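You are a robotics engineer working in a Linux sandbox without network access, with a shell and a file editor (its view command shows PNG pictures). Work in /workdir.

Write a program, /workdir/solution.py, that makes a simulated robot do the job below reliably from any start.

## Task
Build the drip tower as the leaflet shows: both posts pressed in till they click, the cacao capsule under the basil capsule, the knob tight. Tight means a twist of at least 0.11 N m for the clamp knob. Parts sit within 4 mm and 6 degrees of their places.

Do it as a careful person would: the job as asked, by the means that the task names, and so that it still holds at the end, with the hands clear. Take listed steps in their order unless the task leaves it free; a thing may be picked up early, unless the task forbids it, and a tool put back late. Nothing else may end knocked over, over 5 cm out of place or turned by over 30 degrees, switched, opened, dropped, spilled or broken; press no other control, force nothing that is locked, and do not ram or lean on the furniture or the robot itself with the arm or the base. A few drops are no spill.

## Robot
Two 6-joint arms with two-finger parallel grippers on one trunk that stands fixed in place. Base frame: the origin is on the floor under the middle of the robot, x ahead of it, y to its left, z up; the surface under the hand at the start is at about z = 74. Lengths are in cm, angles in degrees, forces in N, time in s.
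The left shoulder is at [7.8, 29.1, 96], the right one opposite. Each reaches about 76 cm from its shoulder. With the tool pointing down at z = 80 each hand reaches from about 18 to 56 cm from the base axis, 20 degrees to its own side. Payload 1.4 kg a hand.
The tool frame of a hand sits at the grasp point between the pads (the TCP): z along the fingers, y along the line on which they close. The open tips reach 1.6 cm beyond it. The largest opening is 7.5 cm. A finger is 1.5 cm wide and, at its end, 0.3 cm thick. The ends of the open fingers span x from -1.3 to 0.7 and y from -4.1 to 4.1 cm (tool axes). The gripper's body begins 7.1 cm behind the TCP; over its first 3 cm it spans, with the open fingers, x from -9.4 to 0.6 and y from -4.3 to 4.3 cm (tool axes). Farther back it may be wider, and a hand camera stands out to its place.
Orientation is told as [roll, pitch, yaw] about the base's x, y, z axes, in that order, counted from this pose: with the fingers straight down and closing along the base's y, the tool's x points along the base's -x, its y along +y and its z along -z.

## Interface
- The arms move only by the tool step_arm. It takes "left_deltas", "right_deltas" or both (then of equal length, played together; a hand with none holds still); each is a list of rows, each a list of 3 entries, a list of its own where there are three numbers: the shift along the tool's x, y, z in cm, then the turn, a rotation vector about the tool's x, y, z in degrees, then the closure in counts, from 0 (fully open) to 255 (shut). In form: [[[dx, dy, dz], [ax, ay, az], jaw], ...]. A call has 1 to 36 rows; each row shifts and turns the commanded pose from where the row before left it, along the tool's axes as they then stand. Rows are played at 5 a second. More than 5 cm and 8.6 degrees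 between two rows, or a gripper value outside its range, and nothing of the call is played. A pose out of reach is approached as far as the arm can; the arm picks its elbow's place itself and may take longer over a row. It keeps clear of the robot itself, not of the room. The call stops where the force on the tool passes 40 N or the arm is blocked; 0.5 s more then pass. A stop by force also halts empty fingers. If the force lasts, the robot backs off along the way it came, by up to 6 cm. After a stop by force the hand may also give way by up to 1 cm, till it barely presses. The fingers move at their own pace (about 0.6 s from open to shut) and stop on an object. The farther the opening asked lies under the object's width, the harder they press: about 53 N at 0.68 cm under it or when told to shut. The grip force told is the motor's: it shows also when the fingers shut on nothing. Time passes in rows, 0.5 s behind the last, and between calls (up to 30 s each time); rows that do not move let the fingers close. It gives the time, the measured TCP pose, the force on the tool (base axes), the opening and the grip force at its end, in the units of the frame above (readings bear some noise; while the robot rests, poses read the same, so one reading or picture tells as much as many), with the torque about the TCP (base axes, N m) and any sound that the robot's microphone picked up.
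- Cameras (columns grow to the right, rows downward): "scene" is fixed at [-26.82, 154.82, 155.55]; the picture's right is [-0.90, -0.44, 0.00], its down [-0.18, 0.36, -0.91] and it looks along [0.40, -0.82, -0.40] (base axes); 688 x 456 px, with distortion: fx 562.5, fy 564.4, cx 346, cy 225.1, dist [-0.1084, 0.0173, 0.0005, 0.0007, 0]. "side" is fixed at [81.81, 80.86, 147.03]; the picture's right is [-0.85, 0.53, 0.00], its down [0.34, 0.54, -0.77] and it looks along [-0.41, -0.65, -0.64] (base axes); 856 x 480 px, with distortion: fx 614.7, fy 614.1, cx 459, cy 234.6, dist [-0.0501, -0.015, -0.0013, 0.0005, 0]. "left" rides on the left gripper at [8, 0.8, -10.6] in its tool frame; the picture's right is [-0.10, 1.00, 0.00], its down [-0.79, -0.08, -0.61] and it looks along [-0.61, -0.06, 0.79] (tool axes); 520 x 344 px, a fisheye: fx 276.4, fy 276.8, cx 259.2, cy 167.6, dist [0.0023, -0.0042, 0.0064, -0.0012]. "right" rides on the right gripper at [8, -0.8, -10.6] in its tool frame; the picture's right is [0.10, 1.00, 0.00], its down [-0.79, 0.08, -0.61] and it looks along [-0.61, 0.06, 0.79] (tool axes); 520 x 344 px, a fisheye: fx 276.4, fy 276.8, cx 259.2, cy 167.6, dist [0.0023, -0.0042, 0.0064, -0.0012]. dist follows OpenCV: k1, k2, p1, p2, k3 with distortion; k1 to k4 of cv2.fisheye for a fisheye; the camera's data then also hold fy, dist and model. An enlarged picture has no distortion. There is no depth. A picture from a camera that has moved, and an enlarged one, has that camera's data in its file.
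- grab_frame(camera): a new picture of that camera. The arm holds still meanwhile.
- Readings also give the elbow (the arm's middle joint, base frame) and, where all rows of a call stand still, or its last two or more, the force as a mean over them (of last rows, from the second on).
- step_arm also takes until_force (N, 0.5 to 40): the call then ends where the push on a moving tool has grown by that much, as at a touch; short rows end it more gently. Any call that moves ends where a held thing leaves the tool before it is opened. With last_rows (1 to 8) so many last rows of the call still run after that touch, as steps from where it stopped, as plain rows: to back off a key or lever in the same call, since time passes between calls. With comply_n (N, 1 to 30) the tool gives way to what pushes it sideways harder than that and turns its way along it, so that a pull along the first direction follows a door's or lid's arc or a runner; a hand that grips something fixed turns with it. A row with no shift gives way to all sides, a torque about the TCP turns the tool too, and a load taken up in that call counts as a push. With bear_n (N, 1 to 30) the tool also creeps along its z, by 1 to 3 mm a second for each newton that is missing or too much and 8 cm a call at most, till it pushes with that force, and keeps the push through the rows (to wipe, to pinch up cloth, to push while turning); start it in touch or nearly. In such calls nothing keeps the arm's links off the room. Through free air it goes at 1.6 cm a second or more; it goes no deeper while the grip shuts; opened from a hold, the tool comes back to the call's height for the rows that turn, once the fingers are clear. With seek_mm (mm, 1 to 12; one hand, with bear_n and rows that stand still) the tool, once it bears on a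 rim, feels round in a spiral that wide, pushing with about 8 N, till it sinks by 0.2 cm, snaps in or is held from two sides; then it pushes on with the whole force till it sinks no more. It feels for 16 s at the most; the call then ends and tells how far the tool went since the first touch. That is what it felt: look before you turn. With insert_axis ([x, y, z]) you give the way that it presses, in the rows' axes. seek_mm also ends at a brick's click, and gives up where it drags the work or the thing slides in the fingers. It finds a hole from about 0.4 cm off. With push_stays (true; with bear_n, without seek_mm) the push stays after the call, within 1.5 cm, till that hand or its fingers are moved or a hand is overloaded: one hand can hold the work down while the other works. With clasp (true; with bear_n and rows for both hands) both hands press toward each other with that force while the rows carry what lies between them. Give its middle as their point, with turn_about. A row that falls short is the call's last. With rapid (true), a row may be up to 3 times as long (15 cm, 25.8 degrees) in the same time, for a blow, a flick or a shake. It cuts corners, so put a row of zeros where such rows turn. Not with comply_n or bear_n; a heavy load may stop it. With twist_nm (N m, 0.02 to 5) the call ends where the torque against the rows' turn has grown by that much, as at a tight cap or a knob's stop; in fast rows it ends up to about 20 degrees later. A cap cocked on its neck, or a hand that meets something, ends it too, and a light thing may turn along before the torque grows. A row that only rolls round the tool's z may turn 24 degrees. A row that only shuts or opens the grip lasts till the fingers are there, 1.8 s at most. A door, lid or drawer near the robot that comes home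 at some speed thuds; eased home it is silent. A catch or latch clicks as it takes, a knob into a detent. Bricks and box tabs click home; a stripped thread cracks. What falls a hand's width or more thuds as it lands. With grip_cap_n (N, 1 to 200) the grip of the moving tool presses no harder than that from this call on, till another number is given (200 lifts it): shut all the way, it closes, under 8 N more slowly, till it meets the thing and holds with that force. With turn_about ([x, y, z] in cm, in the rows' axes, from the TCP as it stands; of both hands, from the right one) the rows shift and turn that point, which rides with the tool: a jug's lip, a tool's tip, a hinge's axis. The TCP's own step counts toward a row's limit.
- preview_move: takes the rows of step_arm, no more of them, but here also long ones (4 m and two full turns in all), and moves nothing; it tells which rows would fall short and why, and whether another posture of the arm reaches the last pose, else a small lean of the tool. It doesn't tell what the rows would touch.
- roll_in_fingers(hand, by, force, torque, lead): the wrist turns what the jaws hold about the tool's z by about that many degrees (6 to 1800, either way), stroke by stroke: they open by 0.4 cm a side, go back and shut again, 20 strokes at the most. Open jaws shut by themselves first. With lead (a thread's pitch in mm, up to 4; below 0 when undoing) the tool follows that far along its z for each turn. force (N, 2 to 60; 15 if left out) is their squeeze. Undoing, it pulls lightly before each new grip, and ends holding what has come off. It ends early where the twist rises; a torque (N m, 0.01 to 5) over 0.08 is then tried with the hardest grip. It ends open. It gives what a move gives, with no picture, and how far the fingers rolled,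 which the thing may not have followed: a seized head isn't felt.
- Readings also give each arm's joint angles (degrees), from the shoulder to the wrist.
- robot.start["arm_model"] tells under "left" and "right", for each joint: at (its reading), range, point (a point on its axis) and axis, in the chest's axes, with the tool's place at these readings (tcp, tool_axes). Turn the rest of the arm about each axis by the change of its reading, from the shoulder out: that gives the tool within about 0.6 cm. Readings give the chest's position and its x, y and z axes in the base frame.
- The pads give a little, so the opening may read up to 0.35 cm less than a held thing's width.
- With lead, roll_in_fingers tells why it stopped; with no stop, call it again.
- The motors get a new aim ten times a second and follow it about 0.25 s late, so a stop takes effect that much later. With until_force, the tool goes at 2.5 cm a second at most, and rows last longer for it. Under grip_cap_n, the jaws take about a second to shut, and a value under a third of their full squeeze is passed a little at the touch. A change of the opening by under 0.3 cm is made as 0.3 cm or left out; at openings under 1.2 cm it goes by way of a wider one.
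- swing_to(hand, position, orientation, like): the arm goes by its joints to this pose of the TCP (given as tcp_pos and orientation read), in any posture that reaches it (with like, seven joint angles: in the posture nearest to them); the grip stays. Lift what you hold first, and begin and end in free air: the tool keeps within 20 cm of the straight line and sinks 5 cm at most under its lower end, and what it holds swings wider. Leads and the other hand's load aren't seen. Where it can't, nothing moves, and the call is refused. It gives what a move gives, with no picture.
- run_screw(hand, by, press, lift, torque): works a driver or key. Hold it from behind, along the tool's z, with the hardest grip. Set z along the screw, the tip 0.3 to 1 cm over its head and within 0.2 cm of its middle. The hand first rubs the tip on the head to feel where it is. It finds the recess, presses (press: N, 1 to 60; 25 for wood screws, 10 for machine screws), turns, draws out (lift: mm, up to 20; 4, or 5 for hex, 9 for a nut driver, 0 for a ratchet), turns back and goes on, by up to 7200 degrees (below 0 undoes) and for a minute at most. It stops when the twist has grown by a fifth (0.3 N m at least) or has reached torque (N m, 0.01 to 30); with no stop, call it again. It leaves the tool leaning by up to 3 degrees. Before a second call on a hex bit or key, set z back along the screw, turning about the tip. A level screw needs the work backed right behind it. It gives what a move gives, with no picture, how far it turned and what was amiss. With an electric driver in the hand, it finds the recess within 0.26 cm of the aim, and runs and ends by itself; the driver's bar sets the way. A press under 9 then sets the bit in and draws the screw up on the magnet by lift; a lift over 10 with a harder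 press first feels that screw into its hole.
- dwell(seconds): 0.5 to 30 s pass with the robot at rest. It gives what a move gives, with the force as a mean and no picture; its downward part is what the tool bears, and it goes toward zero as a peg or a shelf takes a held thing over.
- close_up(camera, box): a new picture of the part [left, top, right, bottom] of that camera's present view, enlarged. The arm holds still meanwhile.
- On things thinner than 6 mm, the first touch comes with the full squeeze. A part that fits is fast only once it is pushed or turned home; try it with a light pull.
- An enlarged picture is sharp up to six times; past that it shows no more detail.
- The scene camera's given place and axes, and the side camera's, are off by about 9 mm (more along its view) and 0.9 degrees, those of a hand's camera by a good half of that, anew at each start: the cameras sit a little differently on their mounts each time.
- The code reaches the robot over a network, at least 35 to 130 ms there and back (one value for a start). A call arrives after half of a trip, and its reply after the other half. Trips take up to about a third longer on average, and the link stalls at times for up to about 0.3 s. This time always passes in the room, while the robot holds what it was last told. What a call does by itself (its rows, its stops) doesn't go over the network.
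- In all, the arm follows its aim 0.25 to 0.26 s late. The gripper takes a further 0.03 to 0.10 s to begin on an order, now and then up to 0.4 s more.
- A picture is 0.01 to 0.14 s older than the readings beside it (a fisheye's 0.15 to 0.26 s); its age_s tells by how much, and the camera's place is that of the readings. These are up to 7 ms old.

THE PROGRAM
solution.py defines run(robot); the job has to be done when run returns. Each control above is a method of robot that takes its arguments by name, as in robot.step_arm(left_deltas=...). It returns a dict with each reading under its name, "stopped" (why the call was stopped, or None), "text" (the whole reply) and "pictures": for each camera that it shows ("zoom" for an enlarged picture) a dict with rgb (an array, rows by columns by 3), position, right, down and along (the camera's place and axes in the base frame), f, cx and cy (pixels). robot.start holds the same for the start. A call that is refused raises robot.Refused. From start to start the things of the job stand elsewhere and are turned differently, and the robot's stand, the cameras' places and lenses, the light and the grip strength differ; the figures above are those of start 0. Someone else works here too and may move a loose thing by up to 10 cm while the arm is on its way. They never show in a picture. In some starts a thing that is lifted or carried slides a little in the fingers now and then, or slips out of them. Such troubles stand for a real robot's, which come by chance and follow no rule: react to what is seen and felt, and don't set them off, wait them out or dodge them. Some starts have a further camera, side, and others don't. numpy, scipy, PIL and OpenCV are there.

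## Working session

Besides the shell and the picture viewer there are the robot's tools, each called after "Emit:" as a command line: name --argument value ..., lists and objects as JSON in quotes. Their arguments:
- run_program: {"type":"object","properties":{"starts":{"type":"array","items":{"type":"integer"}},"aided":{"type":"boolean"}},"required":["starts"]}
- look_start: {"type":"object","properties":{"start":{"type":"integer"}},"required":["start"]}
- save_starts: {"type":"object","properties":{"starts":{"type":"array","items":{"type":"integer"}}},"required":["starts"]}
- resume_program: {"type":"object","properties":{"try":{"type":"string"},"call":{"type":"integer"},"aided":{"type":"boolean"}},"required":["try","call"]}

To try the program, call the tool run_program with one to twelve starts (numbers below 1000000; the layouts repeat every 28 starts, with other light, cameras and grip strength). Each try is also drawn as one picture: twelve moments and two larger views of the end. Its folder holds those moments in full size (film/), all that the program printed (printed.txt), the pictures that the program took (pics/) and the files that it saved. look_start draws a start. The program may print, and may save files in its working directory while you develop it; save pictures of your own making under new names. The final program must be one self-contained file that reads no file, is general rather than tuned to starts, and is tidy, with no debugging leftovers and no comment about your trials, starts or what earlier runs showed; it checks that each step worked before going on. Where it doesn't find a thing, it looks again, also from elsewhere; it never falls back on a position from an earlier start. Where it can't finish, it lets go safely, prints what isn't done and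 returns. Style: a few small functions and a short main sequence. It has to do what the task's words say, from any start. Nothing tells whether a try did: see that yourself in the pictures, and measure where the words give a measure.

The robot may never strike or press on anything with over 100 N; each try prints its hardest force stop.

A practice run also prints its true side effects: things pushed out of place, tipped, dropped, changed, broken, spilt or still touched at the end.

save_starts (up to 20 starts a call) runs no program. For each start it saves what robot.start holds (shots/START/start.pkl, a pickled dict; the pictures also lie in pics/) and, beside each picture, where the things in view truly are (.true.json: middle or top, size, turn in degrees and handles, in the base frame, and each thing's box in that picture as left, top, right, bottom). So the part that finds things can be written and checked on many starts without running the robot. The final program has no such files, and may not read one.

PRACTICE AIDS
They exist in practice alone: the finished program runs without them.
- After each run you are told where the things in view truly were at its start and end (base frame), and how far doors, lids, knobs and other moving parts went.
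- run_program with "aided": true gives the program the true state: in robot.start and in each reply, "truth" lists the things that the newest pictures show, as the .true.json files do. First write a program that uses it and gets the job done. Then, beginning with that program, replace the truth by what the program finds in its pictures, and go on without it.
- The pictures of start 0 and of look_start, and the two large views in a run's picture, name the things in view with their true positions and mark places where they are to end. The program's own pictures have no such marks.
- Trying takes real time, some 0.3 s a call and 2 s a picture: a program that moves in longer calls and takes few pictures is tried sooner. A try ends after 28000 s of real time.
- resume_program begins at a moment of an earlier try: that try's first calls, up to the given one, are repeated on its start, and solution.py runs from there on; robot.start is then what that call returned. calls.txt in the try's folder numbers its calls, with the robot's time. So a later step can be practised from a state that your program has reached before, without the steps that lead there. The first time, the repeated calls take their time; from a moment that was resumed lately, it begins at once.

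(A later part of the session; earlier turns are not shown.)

```bash
cd /workdir; cat src/d_world.py src/e_vision.py src/f_scene.py
```

```text
# ---------------------------------------------------------------- the estimate of arms and things

class Belief:
    """A Kalman filter over six-vectors: small errors of poses, and joint offsets."""

    def __init__(self):
        self.guesses, self.cov = [], np.zeros((0, 0))

    def add(self, guess, sigma):
        guess.at = slice(len(self.cov), len(self.cov) + 6)
        self.guesses.append(guess)
        self.cov = np.pad(self.cov, (0, 6))
        self.loosen(guess, sigma)
        return guess

    def loosen(self, guess, sigma):
        self.cov[guess.at, guess.at] += np.diag(np.square(sigma))

    def shake(self, things, T, sigma):
        """The things may have moved together, by sigma in level axes at the origin of T."""
        J = np.zeros((len(self.cov), 6))
        for thing in things:
            J[thing.at] = adjoint(inv(thing.pose) @ shift(*T[:3, 3])) * sigma
        self.cov += J @ J.T

    def renew(self, guess, J):
        """From now on the error of guess is J times the errors held so far."""
        rows = J @ self.cov
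        self.cov[guess.at], self.cov[:, guess.at] = rows, rows.T
        self.cov[guess.at, guess.at] = rows @ J.T

    def slopes(self, *terms):
        """The 6 x n matrix that holds each (guess, 6 x 6 block) of terms in that guess's columns."""
        J = np.zeros((6, len(self.cov)))
        for guess, block in terms:
            J[:, guess.at] += block
        return J

    @contextmanager
    def trial(self):
        """Whatever is taken to be so within the block is forgotten after it."""
        cov, states = self.cov.copy(), [dict(vars(guess)) for guess in self.guesses]
        try:
            yield
        finally:
            self.cov = cov
            for guess, state in zip(self.guesses, states):
                vars(guess).update(state)

    def update(self, residual, noise):
        """residual() gives the measured less the expected twist, and its slopes. Surprises count for less."""
        total = np.zeros(len(self.cov))
        error, J = residual()
        noise = noise * max(1, error @ np.linalg.solve(J @ self.cov @ J.T + noise, error) / 15) ** 2
        for _ in range(4):
            error, J = residual()
            gain = self.cov @ J.T @ inv(J @ self.cov @ J.T + noise)
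            step = gain @ (error + J @ total) - total
            total += step
            for guess in self.guesses:
                guess.nudge(step[guess.at])
            if norm(J @ step) < .02:
                break
        self.cov -= gain @ (J @ self.cov)
        self.cov = (self.cov + self.cov.T) / 2


class Offsets:
    def __init__(self, value):
        self.value = np.array(value, float)

    def nudge(self, step):
        self.value = self.value + step


class Frame:
    def __init__(self, T):
        self.T = T

    def nudge(self, step):
        self.T = self.T @ twist(step)


class ArmModel:
    """Where an arm's tool and camera truly are, given its joint readings q."""
    WOBBLE = spread(.06, .06, .1, .15)

    def __init__(self, belief, side):
        self.belief, self.side, self.q, self.width = belief, side, np.zeros(6), 7.5
        self.root = belief.add(Frame(shoulder(side)), spread(1.2, 1.0, .9, .9))
        self.zero = belief.add(Offsets(np.zeros(6)), [1.2, 1.2, 1.2, 3, 3, 3])
        self.sag = belief.add(Offsets([0, .37, 0, .5, 1.25, 0]), [0, .15, .15, .25, .3, 0])
        self.wobble = belief.add(Frame(np.eye(4)), self.WOBBLE)
        self.mount = belief.add(Frame(camera_mount(side)), spread(.4, .6, .45, .45))

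    def set_joints(self, q):
        """The part of the error that follows no rule fades as the posture changes."""
        keep = np.exp(-np.abs(q - self.q).max() / 12)
        self.q, self.wobble.T = q, twist(keep * between(np.eye(4), self.wobble.T))
        self.belief.renew(self.wobble, self.belief.slopes((self.wobble, keep * np.eye(6))))
        self.belief.loosen(self.wobble, self.WOBBLE * np.sqrt(1 - keep ** 2))

    def frames(self, q):
        true = q + self.zero.value + self.sag.value * gravity_levers(self.side, q)
        return self.root.T @ links(self.side, true)

    def tool_at(self, q):
        return self.frames(q)[..., 6, :, :] @ self.wobble.T

    def joints_for(self, T):
        q = solve_joints(self.side, inv(self.root.T) @ T @ inv(self.wobble.T)) - self.zero.value
        return q - self.sag.value * gravity_levers(self.side, q)

    @property
    def pose(self):
        return self.tool_at(self.q)

    @property
    def camera(self):
        return self.pose @ self.mount.T

    def slopes(self):
        points, axes = joint_lines(self.side, self.frames(self.q))
        joints = np.c_[np.cross(points, axes), axes].T * DEG
        return self.belief.slopes((self.root, adjoint(self.root.T)), (self.zero, joints),
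                                  (self.sag, joints * gravity_levers(self.side, self.q)),
                                  (self.wobble, adjoint(self.pose)))

    def camera_slopes(self):
        return self.slopes() + self.belief.slopes((self.mount, adjoint(self.camera)))


class Thing(Frame):
    """A part or a rack. Its pose T counts from the hand that holds it, else from the robot's base."""

    def __init__(self, belief, name, shape):
        super().__init__(np.eye(4))
        self.belief, self.name, self.shape, self.holder, self.known = belief, name, shape, None, False
        self.origin = None  # where it was taken from
        belief.add(self, np.zeros(6))

    @property
    def pose(self):
        return self.holder.pose @ self.T if self.holder else self.T

    @property
    def middle(self):
        return apply(self.pose, self.shape.bounds[0])

    def slopes(self):
        return self.belief.slopes((self, adjoint(self.pose))) + (self.holder.slopes() if self.holder else 0)

    def put(self, T, sigma, like=None, holder=None):
        """Take the thing to be at T, as far off as the thing or arm named by like, and by sigma more."""
        J = (like.slopes() if like else self.belief.slopes()) - (holder.slopes() if holder else 0)
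        self.belief.renew(self, adjoint(inv(T)) @ J)
        self.T, self.holder, self.known = inv(holder.pose) @ T if holder else T, holder, True
        self.shake(sigma)

    def shake(self, sigma):
        self.belief.shake([self], shift(*self.middle), sigma)


# ---------------------------------------------------------------- fitting edges to pictures

class Picture:
    def __init__(self, rgb, focal, centre, fisheye=None):
        self.rgb, self.focal, self.centre, self.fisheye = rgb, np.array(focal), np.array(centre), fisheye
        self.size = np.array(rgb.shape[1::-1])

    def pixels(self, points):
        """Where points in the camera's frame show."""
        flat, depth = points[..., :2], points[..., 2:]
        if self.fisheye is None:
            return flat / np.maximum(depth, 1e-3) * self.focal + self.centre
        radius = norm(flat, axis=-1, keepdims=True) + 1e-9
        angle = np.arctan2(radius, depth)
        return flat / radius * angle * np.polyval([*self.fisheye[3::-1], 1], angle ** 2) * self.focal + self.centre

    def shows(self, pixels, border=3):
        return ((pixels > border) & (pixels < self.size - 1 - border)).all(-1)

    def mask(self, solids, T):
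        """An image that is 0 on and near the border and the solids at pose T, and 1 elsewhere."""
        mask = np.ones(self.size[::-1], np.uint8)
        for solid in solids:
            points = apply(T, solid.vertices)
            if points[:, Z].min() > 0:
                cv2.fillConvexPoly(mask, cv2.convexHull(self.pixels(points).clip(-3000, 3000).astype(np.int32)), 0)
        return cv2.erode(mask, np.ones((9, 9), np.uint8), borderValue=0)

    @cached_property
    def half(self):
        return Picture(cv2.pyrDown(self.rgb), self.focal / 2, self.centre / 2, self.fisheye)

    @property
    @lru_cache(20)
    def smooth(self):
        return cv2.GaussianBlur(self.rgb.astype(np.float32), (0, 0), .7)

    @property
    @lru_cache(8)
    def field(self):
        return edge_field(cv2.GaussianBlur(self.smooth, (0, 0), .8))

    def sample(self, pixels):
        pixels = pixels.astype(np.float32)
        return cv2.remap(self.smooth, pixels[..., X], pixels[..., Y], cv2.INTER_LINEAR, borderMode=cv2.BORDER_REPLICATE)

    def crossings(self, pixels, normals, reach, faint):
        """How far along each normal the clearest edges within reach lie, and how clear they are (0 to 1)."""
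        steps = np.arange(-reach - 2, reach + 3)
        across, along = pixels[:, None] + steps[:, None] * normals[:, None], normals[:, None, ::-1] * [1, -1]
        before, middle, after = (self.sample(across + k * along) for k in (-2, 0, 2))
        profile = (before + middle + after) / 3
        slope = norm(profile[:, 2:] - profile[:, :-2], axis=2) / 2
        left, here, right = slope[:, :-2], slope[:, 1:-1], slope[:, 2:]
        contrast = here / (faint * (1.6 + .03 * profile[:, 2:-2].mean(2)) + .25 * norm(after - before, axis=2)[:, 2:-2])
        peak = (here > left) & (here >= right) & (contrast > .5) & self.shows(across[:, 2:-2])
        places = steps[2:-2] + peak * .5 * (left - right) / np.minimum(left - 2 * here + right, -1e-6)
        clear = peak * contrast ** 2 / (1 + contrast ** 2)
        best = np.argsort(-clear, axis=1)[:, :2 + reach // 3]
        return np.take_along_axis(places, best, 1), np.take_along_axis(clear, best, 1)

    def best_shift(self, pixels, normals, reach):
        """The shift of a whole outline, up to reach pixels, at which it meets the most edges."""
        field, size, score = np.pad(self.field, ((reach, reach), (reach, reach), (0, 0))), 2 * reach + 1, 0
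        for (x, y), direction in zip(np.round(pixels).astype(int), doubled(normals)):
            score = score + field[y:y + size, x:x + size] @ direction
        steps = np.arange(-reach, reach + 1)
        score = score * (1 - .15 * (steps ** 2 + steps[:, None] ** 2) / reach ** 2)
        return steps[list(np.unravel_index(score.argmax(), score.shape))][::-1]


def edge_field(image, floor=1.5):
    """Per pixel, the edge's normal with its angle doubled, and a length near 1 where the edge is clear."""
    gx, gy = cv2.Sobel(image, -1, 1, 0, scale=1 / 8), cv2.Sobel(image, -1, 0, 1, scale=1 / 8)
    xx, xy, yy = (np.einsum('ijk,ijk->ij', a, b) for a, b in ((gx, gx), (gx, gy), (gy, gy)))
    return np.dstack([xx - yy, 2 * xy]) / (xx + yy + (floor + .03 * image[..., 1]) ** 2)[..., None]


def doubled(normals):
    return np.c_[normals[:, X] ** 2 - normals[:, Y] ** 2, 2 * normals[:, X] * normals[:, Y]].astype(np.float32)


def project(picture, T, points, directions):
    """Pixels and normals of a shape's edge points at pose T, and how they move along the normal as T twists."""
    moved = picture.pixels(apply(T, points + 1e-3 * np.r_[np.zeros((1, 3)), np.eye(3)][:, None]))
    slopes = np.moveaxis(moved[1:] - moved[0], 0, 1) * 1e3
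    tangents = np.einsum('ni,nij->nj', directions, slopes)
    normals = tangents[:, ::-1] * [-1, 1] / (norm(tangents, axis=1, keepdims=True) + 1e-9)
    push = np.einsum('nij,nj->ni', slopes, normals)
    return moved[0], normals, np.c_[push, np.cross(points, push)]


def hidden(points, eye, screens):
    """Which points the screens, each a shape with its pose and a margin, hide from the eye."""
    out = np.zeros(len(points), bool)
    for shape, T, grow in screens:
        back = inv(T)
        local, local_eye = apply(back, points), apply(back, eye)
        for solid in shape.solids:
            out |= solid.hides(local, local_eye, grow)
    return out


def visible_edges(picture, shape, T, screens):
    """The edge points of a shape that show in the picture. All poses count from the camera."""
    eye = inv(T)[:3, 3]
    points, directions = shape.outline(eye)
    sight = (points - eye) / norm(points - eye, axis=1, keepdims=True)
    keep = picture.shows(picture.pixels(apply(T, points))) & (np.abs((sight * directions).sum(1)) < .97)
    points, directions = points[keep], directions[keep]
    keep = ~hidden(apply(T, points), np.zeros(3), screens)
    return points[keep], directions[keep]


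class Fit:
    """The pose T, from the camera, at which a shape's edges best meet those of a picture.

    It starts from a guess with covariance prior. score (0 to 1) tells how well they meet, and count on how many
    points; info is what the picture alone tells about the pose.
    """
    STARTS = np.random.default_rng(0).normal(size=(64, 6)) * np.linspace(0, 1.6, 64)[:, None]

    def __init__(self, picture, shape, guess, prior, screens, self_hiding=True):
        self.T, self.score, self.count, self.info = guess, 0.0, 0, np.zeros((6, 6))
        self.guess, self.stiffness, self.faint = guess, inv(prior + 1e-10 * np.eye(6)), shape.faint
        while picture.focal[0] > shape.detail * norm(apply(guess, shape.bounds[0])) > 50:
            picture = picture.half
        for stage in range(2):
            own = [(shape, self.T, -.03)] * self_hiding
            self.edges = visible_edges(picture, shape, self.T, screens + own)
            self.count = len(self.edges[0])
            if self.count < 10:
                self.score = 0.0
                return
            if stage:
                self.refine(picture, 3, 64)
                self.refine(picture, 0, 1)
            else:
                self.search(picture, prior)

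    def search(self, picture, prior):
        """Finds the shape roughly, in a picture as coarse as the doubt calls for."""
        pixels, _, J = project(picture, self.T, *self.edges)
        doubt = np.sqrt(np.percentile(((J @ prior) * J).sum(1), 90))
        while doubt > 5 and np.ptp(pixels, axis=0).max() > 70:
            picture, pixels, doubt = picture.half, pixels / 2, doubt / 2
        if doubt > 2:
            pixels, normals, J = project(picture, self.T, *self.edges)
            inside = picture.shows(pixels, 0)
            offsets = normals @ picture.best_shift(pixels[inside], normals[inside], int(min(3 * doubt + 2, 60)))
            self.T = self.T @ twist(np.linalg.solve(J.T @ J + self.stiffness, J.T @ offsets))
            self.refine(picture, 3, 32)

    def refine(self, picture, scatter, starts):
        """Lets the edges settle from several starts, scattered by up to so many pixels, and keeps the best end."""
        pixels, normals, J = project(picture, self.T, *self.edges)
        places, clear = picture.crossings(pixels, normals, 4 + 3 * scatter, self.faint)
        gone = between(self.guess, self.T)
        moves = self.STARTS[:starts] @ np.linalg.cholesky(inv(self.stiffness + J.T @ J / len(J) / (scatter ** 2 + .01))).T
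        for sigma in (2, 2, 1.5, 1.2, 1, 1, 1)[3 * (starts == 1):]:
            shifts = moves @ J.T
            gaps = places - shifts[..., None]
            weights = clear * np.exp(-.5 * (gaps / sigma) ** 2)
            total = weights.sum(2)
            sure, offsets = total / (total + .15), (weights * gaps).sum(2) / (total + 1e-9)
            info = .5 * (J.T * sure[:, None]) @ J
            pull = .55 * (sure * offsets) @ J - (gone + moves) @ self.stiffness
            moves = moves + np.linalg.solve(info + self.stiffness, pull[..., None])[..., 0]
        scores = (sure * np.exp(-.25 * offsets ** 2)).mean(1) / .85
        best = np.argmax(scores - .004 * (((gone + moves) @ self.stiffness) * (gone + moves)).sum(1))
        self.T, self.score, self.info = self.T @ twist(moves[best]), scores[best], info[best]

    def noise(self):
        """The covariance of the measured pose, allowing for small errors in the shape's measures."""
        points = self.edges[0]
        middle = points.mean(0)
        size, sight = norm(points - middle, axis=1).mean(), middle - inv(self.T)[:3, 3]
        floor = np.diag(np.r_[[.012] * 3, [.012 / size] * 3] ** 2)
        floor[:3, :3] += np.outer(sight, sight) * (.015 / size) ** 2
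        lever = adjoint(shift(*middle))
        return inv(self.info + np.diag([1e-3] * 3 + [1e-1] * 3)) + lever @ floor @ lever.T

    def remainder(self):
        """The twist by which the guess has held the fit back."""
        pull = self.stiffness @ between(self.guess, self.T)
        return np.linalg.solve(self.info + np.diag([1e-3] * 3 + [1e-1] * 3), pull)


def as_picture(data):
    fisheye = data['dist'] if data.get('model') == 'fisheye' else None
    return Picture(np.asarray(data['rgb']), (data['f'], data.get('fy', data['f'])), (data['cx'], data['cy']), fisheye)


# ---------------------------------------------------------------- the scene: what is where, and what is in the way

TRUNK = Shape().solid(corners(26, 88, 79, 3.5), corners(26, 88, 86, 3.5)).solid(corners(18, 70, 86, 2), corners(18, 70, 100, 2))
CAMERA_BOOM = Shape().solid(corners(3, 3.6, -10.4, 8.3), corners(3, 3.6, -13.6, 8.3)).solid(
    corners(7, 1.4, -11.6, 3.5), corners(7, 1.4, -13, 3.5))
LIMBS = [Shape().solid(ring(3.8, -3, count=8), ring(3.8, length + 3, count=8)) for length in (UPPER_ARM, FOREARM)]
LIMBS += [Shape().solid(corners(10.5, 6, 2, -2.3), corners(10.5, 6, WRIST_LINK + 3, -2.3))]
FOREARM_BALLS = np.array([[0, 0, z, 4.2] for z in np.linspace(3, FOREARM, 5)])
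MOTOR_BALL = np.array([[-4.9, 0, WRIST_LINK, 4.1]])
SEEN = .55


class View:
    """A picture from one arm's camera, with the postures of both arms at that moment."""

    def __init__(self, arm, picture, arms):
        self.arm, self.picture, self.postures = arm, picture, [(a, a.q, a.width) for a in arms]
        self.q, self.width = arm.q, arm.width

    @property
    def camera(self):
        return self.arm.frames(self.q)[6] @ self.arm.mount.T

    @cached_property
    def free(self):
        """A mask of the pixels that neither the hand nor the picture's border spoils."""
        mask = self.picture.mask(gripper_shape(round(self.width, 1)).solids[:-1], inv(self.arm.mount.T))
        mask[int(self.picture.pixels(np.array([0, .5, 1]))[Y]):] = 0
        return mask

    def __enter__(self):
        self.now = [(arm, arm.q, arm.width) for arm, _, _ in self.postures]
        self.restore(self.postures)

    def __exit__(self, *_):
        self.restore(self.now)

    @staticmethod
    def restore(postures):
        for arm, q, arm.width in postures:
            arm.set_joints(q)


class Scene:
    def __init__(self):
        self.belief, self.arms, self.at_rest = Belief(), [], True
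        self.built, self.tried, self.clicked, self.lost = [], [], False, None
        self.things = {name: Thing(self.belief, name, shape) for name, shape in SHAPES.items()}

    def __getitem__(self, name):
        return self.things[name]

    def note(self, reply, at_rest):
        self.at_rest, self.clicked = at_rest, self.clicked or bool(re.search('heard:.*(snap|click)', reply['text']))
        for arm in self.arms:
            arm.read(reply)

    def forget(self, thing):
        thing.put(thing.pose, np.zeros(6))
        thing.known, self.lost = False, thing

    def known(self, but=()):
        return [thing for thing in self.things.values() if thing.known and thing not in but]

    def loose(self, but=()):
        """The parts that lie on the table by themselves."""
        return [thing for thing in self.known([*but, *self.built]) if not thing.holder and thing.name != BASE
                and thing.name not in RACKED and apply(thing.pose, thing.shape.skin)[:, Z].min() < TABLE + .3]

    @staticmethod
    def arm_shapes(arm):
        frames = arm.frames(arm.q)
        return [(gripper_shape(round(arm.width, 1)), arm.pose), (CAMERA_BOOM, arm.pose), *zip(LIMBS, frames[1:4])]

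    def screens(self, arm, but=()):
        """All that may hide something from the arm's camera, with poses from that camera."""
        back = inv(arm.camera)
        screens = [(thing.shape, back @ thing.pose, .04) for thing in self.known(but)]
        for other in self.arms:
            shapes = self.arm_shapes(other)
            screens += [(shape, back @ T, .12) for shape, T in (shapes[:1] if other is arm else shapes)]
        return screens

    def furniture(self, but=()):
        """The things that no hand holds, and the robot's trunk, as shapes with poses."""
        return [(thing.shape, thing.pose) for thing in self.known(but) if not thing.holder] + [(TRUNK, np.eye(4))]

    def obstacles(self, arm):
        """All that the arm must keep clear of."""
        load = [(thing.shape, thing.pose) for thing in self.known() if thing.holder is arm.other]
        return self.furniture() + self.arm_shapes(arm.other) + load

    def relative(self, arm, thing):
        """The thing's pose from the arm's camera, and the slopes of its error."""
        return inv(arm.camera) @ thing.pose, adjoint(inv(thing.pose)) @ (thing.slopes() - arm.camera_slopes())

    def fit(self, arm, picture, thing, tries=0):
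        """The thing's fit from where it is expected or, if that is poor, the best of more tries from all over its doubt."""
        T, J = self.relative(arm, thing)
        prior = J @ self.belief.cov @ J.T
        screens = self.screens(arm, [thing, self[GLASS]] if thing.name in CAPSULES else [thing])
        fits = [Fit(picture, thing.shape, T, prior, screens)]
        if tries and fits[0].score < .75:
            offsets = 1.3 * arm.random.multivariate_normal(np.zeros(6), prior, tries, check_valid='ignore')
            fits += [Fit(picture, thing.shape, T @ twist(offset), prior / 3, screens) for offset in offsets]
        return max(fits, key=lambda fit: (fit.score + .04 * (fit is fits[0])) * (fit.count > .6 * fits[0].count))

    def absorb(self, arm, thing, fit):
        def residual():
            T, J = self.relative(arm, thing)
            return between(T, fit.T) + fit.remainder(), J
        self.belief.update(residual, fit.noise())

    def watch(self, arm, picture, things, tries=0):
        """Corrects the estimate by those of the things that show where they are expected. Returns their fits."""
        fits = {}
        for thing in things:
            fits[thing] = fit = self.fit(arm, picture, thing, tries)
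            if fit.score > SEEN:
                self.absorb(arm, thing, fit)
        return fits

    def watch_fingers(self, arm, picture):
        """Corrects the camera's place on the hand by the fingers' outline."""
        def relative():
            return inv(arm.mount.T), self.belief.slopes((arm.mount, -adjoint(arm.mount.T)))

        def residual():
            T, J = relative()
            return between(T, fit.T) + fit.remainder(), J
        T, J = relative()
        fit = Fit(picture, gripper_shape(arm.width), T, J @ self.belief.cov @ J.T, [], self_hiding=False)
        if fit.score > .7:
            self.belief.update(residual, fit.noise() + np.diag(spread(.04, .04, .15, .15) ** 2))
        return fit.score > .7


def clearance(balls, obstacles, table=True):
    """For each row of balls (middle and radius), the least distance to the obstacles; at most 4 cm."""
    points, radii = balls[..., :3].reshape(-1, 3), balls[..., 3].ravel()
    gaps = np.minimum(points[:, Z] - TABLE if table else np.inf, radii + 4)
    for shape, T in obstacles:
        middle, radius = shape.bounds
        near = np.flatnonzero(np.square(points - apply(T, middle)).sum(1) < np.square(radius + gaps))
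        if len(near):
            local = apply(inv(T), points[near])
            gaps[near] = np.min([gaps[near]] + [solid.distance(local) for solid in shape.solids], 0)
    return (gaps - radii).reshape(balls.shape[:-1]).min(-1)


def carry(T, balls):
    """The balls moved to each of the poses T."""
    points = apply(T, balls[:, :3])
    return np.concatenate([points, np.broadcast_to(balls[:, 3:], points.shape[:-1] + (1,))], -1)


def as_balls(points):
    return np.c_[points, np.zeros(len(points))]
```

```bash
cd /workdir; cat src/g_arm.py src/h_find.py
```

```text
# ---------------------------------------------------------------- moving an arm

TRAVEL = np.array([.8, .8, .6, .45, .35, .22])        # cm of the hand's travel per degree of each joint
STIFFNESS = np.array([157, 157, 157, 23, 17.5, 17.5])  # N cm per degree
SLACK = np.array([.5, .9, .9, 1, 1, 1])               # degrees that surely overcome a joint's friction
ROW_UNITS = np.repeat([1, 1 / DEG], 3)
FULL_OPENING = 7.5


class Stopped(Trouble):
    """The robot has ended a move early."""


def extent(moves):
    """The size of twists in cm, with two degrees counting as one cm."""
    return np.maximum(norm(moves[..., :3], axis=-1), norm(moves[..., 3:], axis=-1) / DEG / 2)


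def eased(length):
    """Fractions of a move that starts and ends gently and has steps of at most 1 / length."""
    u = np.linspace(0, 1, 1 + int(np.ceil(1.3 * length + 1e-6)))[1:]
    return u - .3 * np.sin(2 * np.pi * u) / (2 * np.pi)


class Arm(ArmModel):
    def __init__(self, robot, scene, name):
        super().__init__(scene.belief, 1 if name == 'left' else -1)
        self.robot, self.scene, self.name, self.opening = robot, scene, name, FULL_OPENING
        self.random = np.random.default_rng(0)
        scene.arms.append(self)
        self.read(robot.start)
        self.lens = as_picture(robot.start['pictures'][name])
        self.start_afresh()

    def start_afresh(self):
        """At the start and after a stop, the commanded pose is the measured one."""
        self.command, self.sent, self.bias = self.q, links(self.side, self.q)[6], np.zeros(6)

    @property
    def other(self):
        return next(arm for arm in self.scene.arms if arm is not self)

    @property
    def held(self):
        return next((thing for thing in self.scene.known() if thing.holder is self), None)

    @property
    def home(self):
        return shift(30, 47 * self.side, 102) @ pointing(30 * self.side, 20)

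    def read(self, reply):
        R = Rotation.from_euler('xyz', reply[self.name + '_orientation'], degrees=True).as_matrix()
        self.read_pose(pose(R, reply[self.name + '_tcp_pos']) @ pointing(0, 0))
        self.width, self.squeeze = reply[self.name + '_gripper_width'], reply[self.name + '_finger_force']

    def read_pose(self, T):
        q = solve_joints(self.side, inv(shoulder(self.side)) @ T)
        if np.isfinite(q).all():
            self.set_joints(q)

    def row_to(self, q):
        """The robot rounds rows to hundredths; each row makes up for what those before it have lost."""
        row = (between(self.sent, links(self.side, q)[6]) * ROW_UNITS).round(2)
        self.command, self.sent = q, self.sent @ twist(row / ROW_UNITS)
        return [row[:3].tolist(), row[3:].tolist(), round(255 * (1 - self.opening / FULL_OPENING))]

    def play(self, path, **options):
        """Sends the joint readings of path as rows."""
        for first in range(0, len(path), 36):
            before = self.command, self.sent
            try:
                reply = self.robot.step_arm(**{self.name + '_deltas': [*map(self.row_to, path[first:first + 36])]}, **options)
            except self.robot.Refused as refusal:
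                self.command, self.sent = before
                raise Trouble(str(refusal)) from refusal
            self.scene.note(reply, at_rest=False)
            if reply['stopped']:
                self.start_afresh()
                raise Stopped(reply['stopped'])

    def by_joints(self, a, b, step):
        """A path from posture a to posture b on which the tool makes about step cm a row."""
        tools = links(self.side, np.linspace(a, b, 9))[:, 6]
        return a + np.outer(eased(8 * extent(between(tools[:-1], tools[1:])).max() / step), b - a)

    def slide(self, T, step=1.0, load=0):
        """Moves the tool straight to T, about step cm a row; load is added to the joints' aim."""
        start = self.tool_at(self.command)
        move = between(start, self.tool_at(self.reach(T) + self.bias + load))
        self.play(self.reach(np.array([start @ twist(u * move) for u in eased(extent(move) / step)])))

    def reach(self, T):
        q = self.joints_for(T)
        if np.min(joint_room(q)) < 0:
            raise Trouble(f'the {self.name} arm cannot reach that far')
        return q

    def aim(self, T, step=1.0):
        """Slides to T through free air, and learns how far friction and weight hold the joints back on such a way."""
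        self.slide(T, step)
        self.bias = self.bias + self.reach(T) - self.q

    def drop_to(self, T, tip):
        """Comes down to T from a little higher till the tip is in place. Each time, the joints run and lag alike."""
        goal = self.reach(T)
        away = self.reach(shift(z=1.2) @ T) - goal
        for gain in (1, .7, .5, .5):
            far = goal + self.bias + np.where(away < -.05, -1, 1) * np.maximum(np.abs(away), SLACK)
            self.play(np.vstack([self.by_joints(self.command, far, 1), far, self.by_joints(far, goal + self.bias, .4)]))
            self.bias = self.bias + gain * (goal - self.q)
            if norm((apply(self.pose, tip) - apply(T, tip)) * [1, 1, .3]) < .07:
                return

    def wiggle(self, centre, radius, yaw):
        """Circles and twists round the present aim, so that a part that has caught at centre slips in."""
        u = np.linspace(0, 1, 25)[1:]
        swell = np.sin(np.pi * u).clip(0) ** .5
        x, y = radius * swell * [np.cos(5 * np.pi * u), np.sin(5 * np.pi * u)]
        moves = shift(*centre) @ shift(x, y) @ turn(Z, yaw * swell * np.sin(8 * np.pi * u)) @ shift(*-centre)
        self.play(self.command + self.reach(moves @ self.pose) - self.reach(self.pose))

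    def load(self, point, force, torque=(0, 0, 0), q=None):
        """How far the joints give, in degrees, when the hand exerts a force (N) at the point and a torque (N cm)."""
        points, axes = joint_lines(self.side, self.frames(self.q if q is None else q))
        return (np.cross(axes, point - points) @ force + axes @ torque) / STIFFNESS

    def push(self, T, load, step=1.0):
        """Slides toward T with a load. Returns False if the robot has taken the arm for blocked and eased off."""
        try:
            self.slide(T, step, load)
        except Stopped as stop:
            if 'blocked' not in str(stop):
                raise
            return False
        return True

    def relax(self):
        """Takes back all push."""
        self.bias = np.zeros(6)
        with suppress(Stopped):
            self.slide(self.pose)

    def set_opening(self, opening, **options):
        self.opening = opening
        self.play(np.array([self.command] * 2), **options)

    def grip(self, force):
        """Shuts the fingers gently, then presses with this force."""
        for cap in sorted({min(force, 20), force}):
            self.set_opening(0, grip_cap_n=cap)

    def balls(self, q, width):
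        frames = self.frames(q)
        return np.concatenate([carry(frames[..., 6, :, :], gripper_balls(width)),
                               carry(frames[..., 2, :, :], FOREARM_BALLS), carry(frames[..., 3, :, :], MOTOR_BALL)], -2)

    def room(self, q, obstacles):
        """The clearance of the arm and its load at the postures q."""
        widths = {round(self.width, 1)} | (set() if self.held else {self.opening})
        balls = [self.balls(q, width) for width in widths]
        if self.held:
            balls.append(carry(self.tool_at(q) @ self.held.T, as_balls(self.held.shape.skin)))
        return clearance(np.concatenate(balls, -2), obstacles)

    def route(self, goal, margin):
        """Corners of a way to the posture goal that keeps a margin, except close to its ends."""
        obstacles, ends = self.scene.obstacles(self), np.array([self.q, goal])
        moves = [(shift(z=up), back) for up in (3, 8, 15, 24) for back in (0, 5, 13)]
        tools = [lift @ shift(*-back * outward) @ T for T in self.tool_at(ends) for lift, back in moves
                 for outward in [np.r_[(T - self.root.T)[:2, 3] / norm((T - self.root.T)[:2, 3]), 0]]]
        near = self.joints_for(np.array(tools + [self.home]))
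        near = near[joint_room(near) > 2]
        mixed = self.random.dirichlet(np.full(len(near), .05), 40) @ near + self.random.normal(0, 9, (40, 6))
        vias = np.vstack([near, mixed[joint_room(mixed) > 2]])
        nodes = np.vstack([ends, vias[self.room(vias, obstacles) > margin]])
        costs = norm((nodes[:, None] - nodes) * TRAVEL, axis=2) + 3
        tight, checked = self.room(ends, obstacles), set()
        while True:
            total, previous = dijkstra(costs, indices=1, return_predecessors=True)
            if not np.isfinite(total[0]):
                return None
            way = [0]
            while way[-1] != 1:
                way.append(previous[way[-1]])
            for a, b in set(zip(way, way[1:])) - checked:
                q = np.linspace(nodes[a], nodes[b], int(costs[a, b] / 1.2))
                need = np.min(tight - .15 + .08 * margin * norm((q[:, None] - ends) * TRAVEL, axis=2), 1)
                if (self.room(q, obstacles) < np.minimum(need, margin)).any():
                    costs[a, b] = costs[b, a] = np.inf
                    break
                checked.add((a, b))
            else:
                return nodes[way[1:]]

    def travel(self, T):
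        """Moves the tool to T round all that is known."""
        goal = self.reach(T)
        for margin in (3, 2, 1.2):
            way = self.route(goal, margin)
            if way is not None:
                self.bias = np.zeros(6)
                return self.play(np.vstack([self.by_joints(a, b, 3.5) for a, b in zip([self.command, *way], way)]))
        raise Trouble(f'there is no free way for the {self.name} arm')

    def park(self):
        if extent(between(self.pose, self.home)) > 3:
            self.travel(self.home)

    def rest(self, seconds):
        self.scene.note(self.robot.dwell(seconds=seconds), at_rest=True)

    def snap(self, box=None):
        """A view from the hand's camera, of all it sees or enlarged from a box."""
        if not self.scene.at_rest:
            self.rest(.5)
        reply = (self.robot.grab_frame(camera=self.name) if box is None else
                 self.robot.close_up(camera=self.name, box=[int(b) for b in box]))
        data = next(iter(reply['pictures'].values()))
        axes = Rotation.from_matrix(np.c_[data['right'], data['down'], data['along']]).as_matrix()
        self.read_pose(pose(axes, data['position']) @ inv(camera_mount(self.side)))
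        return View(self, as_picture(data), self.scene.arms)


# ---------------------------------------------------------------- finding the things

SURVEY = [  # swing from the shoulder (outward), distance from it, height, the tool's turn beyond the swing, its tilt
    (28, 26, 96, 10, -4), (-5, 23, 94, -25, -10), (-45, 28, 96, 15, -3), (-48, 40, 100, 25, 8), (-30, 47, 100, -15, 18),
    (-22, 36, 101, 0, 14), (-8, 46, 99, 22, 15), (8, 36, 100, -15, 12), (20, 44, 100, -5, 16)]
UPPER_HALVES = (30, 0, 280, 230), (240, 0, 490, 230)
WHOLE_TABLE = (16, -64), (88, 72)
USUAL_SCORE = {FLASK: .76, GLASS: .82, RESERVOIR: .8, LID: .88, SPREADER: .9, KNOB: .9}
BROWN, GREEN, GOLD = ((.15, -1), (2, 2)), ((-2, .3), (-.1, 2)), ((-1, .3), (2, 2))  # ranges of tint beyond the table's
TINTS = {  # a ring on the part, a tint, and the least and the greatest share of the ring that has it
    CACAO: (ring(1.3, 2.1), BROWN, .2, 1), BASIL: (ring(1.3, 2.1), GREEN, .2, 1),
    RESERVOIR: (ring(3.1, 3.2), GOLD, .2, 1), GLASS: (ring(2.85, 3.7), GOLD, 0, .25)}


class TopView:
    """What several views show of level planes over a region of the table, with the known things left out."""
    CELL, BORDER = .2, 120

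    def __init__(self, views, region, known=()):
        self.origin = np.array(region[0], float)
        self.cells = (np.subtract(region[1], region[0]) / self.CELL / 8).astype(int) * 8
        self.sources, self.fields = [], {}
        for view in views:
            masks = [view.picture.mask(thing.shape.solids, inv(view.camera) @ thing.pose) for thing in known]
            self.sources.append((view.picture, view.camera, np.min([view.free] + masks, 0)))

    def place(self, row, column):
        return self.origin + self.CELL * np.array([row, column])

    def planes(self, height):
        """For each view, the plane at this height as an image (rows along x), and how much each cell counts."""
        grid = np.moveaxis(np.mgrid[3.5:self.cells[0]:8, 3.5:self.cells[1]:8], 0, -1) * self.CELL + self.origin
        points = np.dstack([grid, np.full(grid.shape[:2], TABLE + height)])
        for picture, camera, free in self.sources:
            seen = apply(inv(camera), points)
            maps = np.dstack([picture.pixels(seen), 1 / (1 + (norm(seen, axis=2) / 40) ** 6)]).astype(np.float32)
            u, v, weight = cv2.split(cv2.resize(maps, tuple(self.cells[::-1])))
            yield cv2.remap(picture.smooth, u, v, cv2.INTER_LINEAR), weight * cv2.remap(free, u, v, cv2.INTER_NEAREST)

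    def field(self, height):
        """The two layers of the views' mean edge field in the plane at this height, with an empty border."""
        if height not in self.fields:
            total, weights = 0, .05
            for image, weight in self.planes(height):
                total, weights = total + edge_field(image) * weight[..., None], weights + weight
            field = cv2.GaussianBlur(total / weights[..., None], (0, 0), .8)
            self.fields[height] = [np.pad(layer, self.BORDER) for layer in cv2.split(field)]
        return self.fields[height]

    def candidates(self, shape, count):
        """The poses on the table at which an upright shape's level edges show best."""
        level = np.abs(shape.directions[:, Z]) < .01
        yaws, stride = (np.arange(0, 360, 5), 2) if shape.symmetry < 4 else ([0], 1)
        points, directions, scores = shape.points[level][::stride], shape.directions[level][::stride], []
        for yaw in yaws:
            spots, tangents, score = apply(turn(Z, yaw), points), apply(turn(Z, yaw), directions), 0
            starts = np.round(spots[:, :2] / self.CELL).astype(int) + self.BORDER
            for (i, j), z, (a, b) in zip(starts, spots[:, Z], doubled(tangents)):
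                window = np.s_[i:i + self.cells[0]:stride, j:j + self.cells[1]:stride]
                score = score + a * self.field(round(z * 4) / 4)[0][window] - b * self.field(round(z * 4) / 4)[1][window]
            scores.append(score)
        which = np.argmax(scores, 0)
        return [shift(*self.place(stride * i, stride * j), TABLE) @ turn(Z, yaws[which[i, j]])
                for i, j in peaks(np.max(scores, 0), 11, count)]

    def busy_spots(self, count):
        """The places with the most edges, not counting long straight lines."""
        total, weights = 0, .05
        for image, weight in self.planes(2):
            field = edge_field(image, 3) * weight[..., None]
            lines = norm(cv2.GaussianBlur(field, (0, 0), 30), axis=2)
            total = total + cv2.GaussianBlur(norm(field, axis=2), (0, 0), 10) - 2 * lines
            weights = weights + cv2.blur(weight, (31, 31))
        return [self.place(i, j) for i, j in peaks(total / weights, 31, count)]


def peaks(image, size, count):
    rows, columns = np.nonzero(image == cv2.dilate(image, np.ones((size, size), np.uint8)))
    order = np.argsort(-image[rows, columns])[:count]
    return zip(rows[order], columns[order])


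def survey(arm, stray):
    """Views of the arm's side of the table: from each free place a whole picture and two enlarged ones."""
    views = []
    for swing, distance, height, extra, tilt in SURVEY + stray * arm.random.uniform(-1, 1, np.shape(SURVEY)) * [12, 4, 3, 15, 6]:
        place = shoulder(arm.side) @ turn(Z, swing * arm.side) @ shift(distance, 0, height - 96)
        T = place @ pointing(extra * arm.side, tilt)
        if joint_room(arm.joints_for(T)) > 3 and arm.room(arm.joints_for(T), arm.scene.obstacles(arm)) > 3:
            with suppress(Trouble):
                arm.travel(T)
                views += [arm.snap(box) for box in (None, *UPPER_HALVES)]
    arm.park()
    return views


def survey_all(scene, stray=0):
    for arm in scene.arms:
        arm.opening = FULL_OPENING
        arm.park()
    return [view for arm in scene.arms for view in survey(arm, stray)]


def wood_patches(view):
    """Poses for the base where a view shows a red-brown patch of about its size."""
    top = TopView([view], WHOLE_TABLE)
    image, weight = next(top.planes(2.95))
    tint = np.log(image[..., 0] + 5) - np.log(image[..., 2] + 5)
    for level in np.percentile(tint[weight > .1], 35) + [.2, .35, .5]:
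        wood = cv2.morphologyEx(((tint > level) & (weight > .02)).astype(np.uint8), cv2.MORPH_OPEN, np.ones((13, 13)))
        for contour in cv2.findContours(wood, cv2.RETR_EXTERNAL, cv2.CHAIN_APPROX_SIMPLE)[0]:
            middle, sides, angle = cv2.minAreaRect(contour[..., ::-1].copy())
            short, long = np.sort(sides) * top.CELL
            if 8 < short < 16 and 14 < long < 27:
                for yaw in np.array([0, 180]) + angle + 90 * (sides[0] < sides[1]):
                    yield shift(*top.place(*middle), TABLE) @ turn(Z, yaw)


def find_base(scene, views):
    """Looks for the base with one arm that is not calibrated yet."""
    base, fits = scene[BASE], []
    for view in views:
        for T in wood_patches(view):
            with view:
                guess, prior = inv(view.arm.camera) @ T, np.diag(spread(1.2, 2, 4, 4) ** 2)
                fit = Fit(view.picture, base.shape, guess, prior, scene.screens(view.arm, [base]))
            if fit.score > .65 and fit.count > 100 and (not base.known or abs(wrap(heading(T) - heading(base.T))) < 45):
                fits.append((fit.score ** 3 * fit.count, fit, view, T))
    if fits:
        _, fit, view, T = max(fits, key=lambda entry: entry[0])
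        with view:
            if not base.known:
                base.put(T, spread(20, 0, 0, 30))
            scene.absorb(view.arm, base, fit)


def review(scene, views, things):
    """Corrects the estimate by the things in each of the views. Returns the things' mean score."""
    fits = []
    for view in views:
        with view:
            fits += scene.watch(view.arm, view.picture, things).values()
    return mean_score(fits)


def mean_score(fits):
    return sum(fit.score * fit.count for fit in fits) / (1 + sum(fit.count for fit in fits if fit.count >= 10))


def tints(picture, pixels):
    """How much more red than green, and green than blue, the pixels are."""
    return -np.diff(np.log(picture.sample(pixels[None])[0] + 8), axis=1)


def table_tint(views):
    points = np.moveaxis(np.mgrid[30:60:2, -45:55:2, TABLE:TABLE + 1], 0, -1).reshape(-1, 3)
    samples = []
    for view in views:
        pixels = view.picture.pixels(apply(inv(view.camera), points))
        samples.append(tints(view.picture, pixels)[view.picture.shows(pixels) & (pixels[:, Y] < 120)])
    return np.median(np.vstack(samples), 0)


def right_colour(views, thing):
    if thing.name not in TINTS or (thing.name in CAPSULES and lean(thing.pose) > 45):
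        return True
    patch, (low, high), least, most = TINTS[thing.name]
    points = apply(thing.pose, patch)
    tint = np.array([tints(v.picture, v.picture.pixels(apply(inv(v.camera), points))) - v.arm.grey for v in views])
    return least <= ((tint > low) & (tint < high)).all(2).mean() <= most


def best_views(views, shape, T, count):
    """The views that show a shape at T largest and with little of it behind the fingers."""
    worth = []
    for view in views:
        points = apply(inv(view.camera) @ T, shape.skin)
        pixels = view.picture.pixels(points)
        column, row = pixels[view.picture.shows(pixels)].astype(int).T
        worth.append((view.free[row, column].sum() / len(points)) ** 2 * view.picture.focal[0] ** .5 / norm(points[0]))
    return [views[i] for i in np.argsort(worth)[::-1][:count] if worth[i] > .25 * max(worth)]


def suppose(scene, thing, T):
    """Takes a thing to rest on the table at about T; a rack with the parts still missing. Returns them all."""
    thing.put(T, spread(.3, .02, .2, 3) if lean(T) < 3 else spread(.4, .15, 3, 6))
    parts = [scene[name] for name in RACKED.get(thing.name, ()) if not scene[name].known]
    for part in parts:
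        part.put(T @ RACKED[thing.name][part.name], spread(.1, .05, 1, 2), like=thing)
    return [thing] + parts


def judge(scene, views, thing, T):
    """How well the views together bear out that the thing is at about T; 1 is as well as usual."""
    views, usual = best_views(views, thing.shape, T, 4), USUAL_SCORE.get(thing.name, .95)
    if not views or overlaps(scene, thing, T):
        return 0
    with scene.belief.trial():
        group = suppose(scene, thing, T)
        if review(scene, views, group) < .7 * usual or not right_colour(views, thing):
            return 0
        return review(scene, views, group) / usual - .1 * (lean(T) > 170)


def overlaps(scene, thing, T):
    others, middle = scene.known([thing]), apply(T, thing.shape.bounds[0])
    if any(norm((apply(other.pose, solid.middle) - middle)[:2]) < 2 for other in others for solid in other.shape.solids):
        return True
    return clearance(as_balls(apply(T, thing.shape.skin)), [(other.shape, other.pose) for other in others], False) < -.45


def accept_best(scene, views, guesses, least):
    """Of guesses (thing and pose), takes the convincing ones, best first."""
    scores = [judge(scene, views, thing, T) for thing, T in guesses]
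    for i in np.argsort(scores)[::-1]:
        thing, T = guesses[i]
        if scores[i] > least and not thing.known and not overlaps(scene, thing, T):
            review(scene, best_views(views, thing.shape, T, 6), suppose(scene, thing, T))


def resting_poses(shape):
    """The ways in which a shape can rest on the table, with its middle over the origin."""
    hull = ConvexHull(shape.skin[:, ::2])
    faces = norm(np.diff(hull.points[hull.simplices], axis=1)[:, 0], axis=1)
    leans = np.degrees(np.arctan2(hull.equations[:, 0], -hull.equations[:, 1]))[faces > 1.2].round()
    for T in turn(Y, np.unique(np.abs(np.r_[0, leans]))):
        T = shift(*-apply(T, shape.bounds[0])[:2], -apply(T, shape.skin)[:, Z].min()) @ T
        yield from turn(Z, np.arange(0, 360, 360 if abs(lean(T) - 90) > 85 and shape.symmetry > 4 else 15)) @ T


def spot_guesses(scene, views, thing, spots):
    """The poses in which the thing fits best near the spots."""
    fits = []
    for spot in spots:
        for view in best_views(views, thing.shape, shift(*spot, TABLE), 1):
            with scene.belief.trial(), view:
                for T in resting_poses(thing.shape):
                    thing.put(shift(*spot, TABLE) @ T, spread(1.2, .1, 2 * (lean(T) > 1), 7))
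                    fit = scene.fit(view.arm, view.picture, thing)
                    fits.append((fit.score * (fit.count > 30) + .1 * (lean(T) < 1), view.arm.camera @ fit.T))
    return [(thing, T) for _, T in sorted(fits, key=lambda entry: -entry[0])[:12]]


def upright_guesses(top, things):
    return [(thing, T @ flip) for thing in things if not thing.known for T in top.candidates(thing.shape, 8)
            for flip in turn(Z, [0, 180][:1 + (thing.name == POST_RACK)])]


def find(scene, views, things, region):
    """Looks for the things in a region of the views: upright first, then fallen over."""
    whole = [view for view in views if view.picture.fisheye is not None]
    for least in (.93, .87):
        accept_best(scene, views, upright_guesses(TopView(whole, region, scene.known()), things), least)
    for thing in things:
        if not thing.known:
            top = TopView(whole, region, scene.known())
            spots = top.busy_spots(int(top.cells.prod() ** .5 / 30))
            accept_best(scene, views, upright_guesses(top, [thing]) + spot_guesses(scene, views, thing, spots), .82)


def learn_scene(scene, views):
    """Calibrates both arms on the base, ties the frame of the room to it, and finds all other things."""
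    for arm in scene.arms:
        own = [view for view in views if view.arm is arm and view.picture.fisheye is not None]
        for view in own[:2]:
            with view:
                scene.watch_fingers(arm, view.picture)
        find_base(scene, own)
        arm.grey = table_tint(own)
    if scene[BASE].known:
        review(scene, [view for view in views if view.picture.fisheye is not None] * 2, [scene[BASE]])
        scene.belief.update(lambda: (np.zeros(6), scene[BASE].slopes()), 1e-6 * np.eye(6))
        racked = [name for parts in RACKED.values() for name in parts]
        find(scene, views, [t for t in scene.things.values() if not t.known and t.name not in racked], WHOLE_TABLE)
        review(scene, views, scene.known())
```

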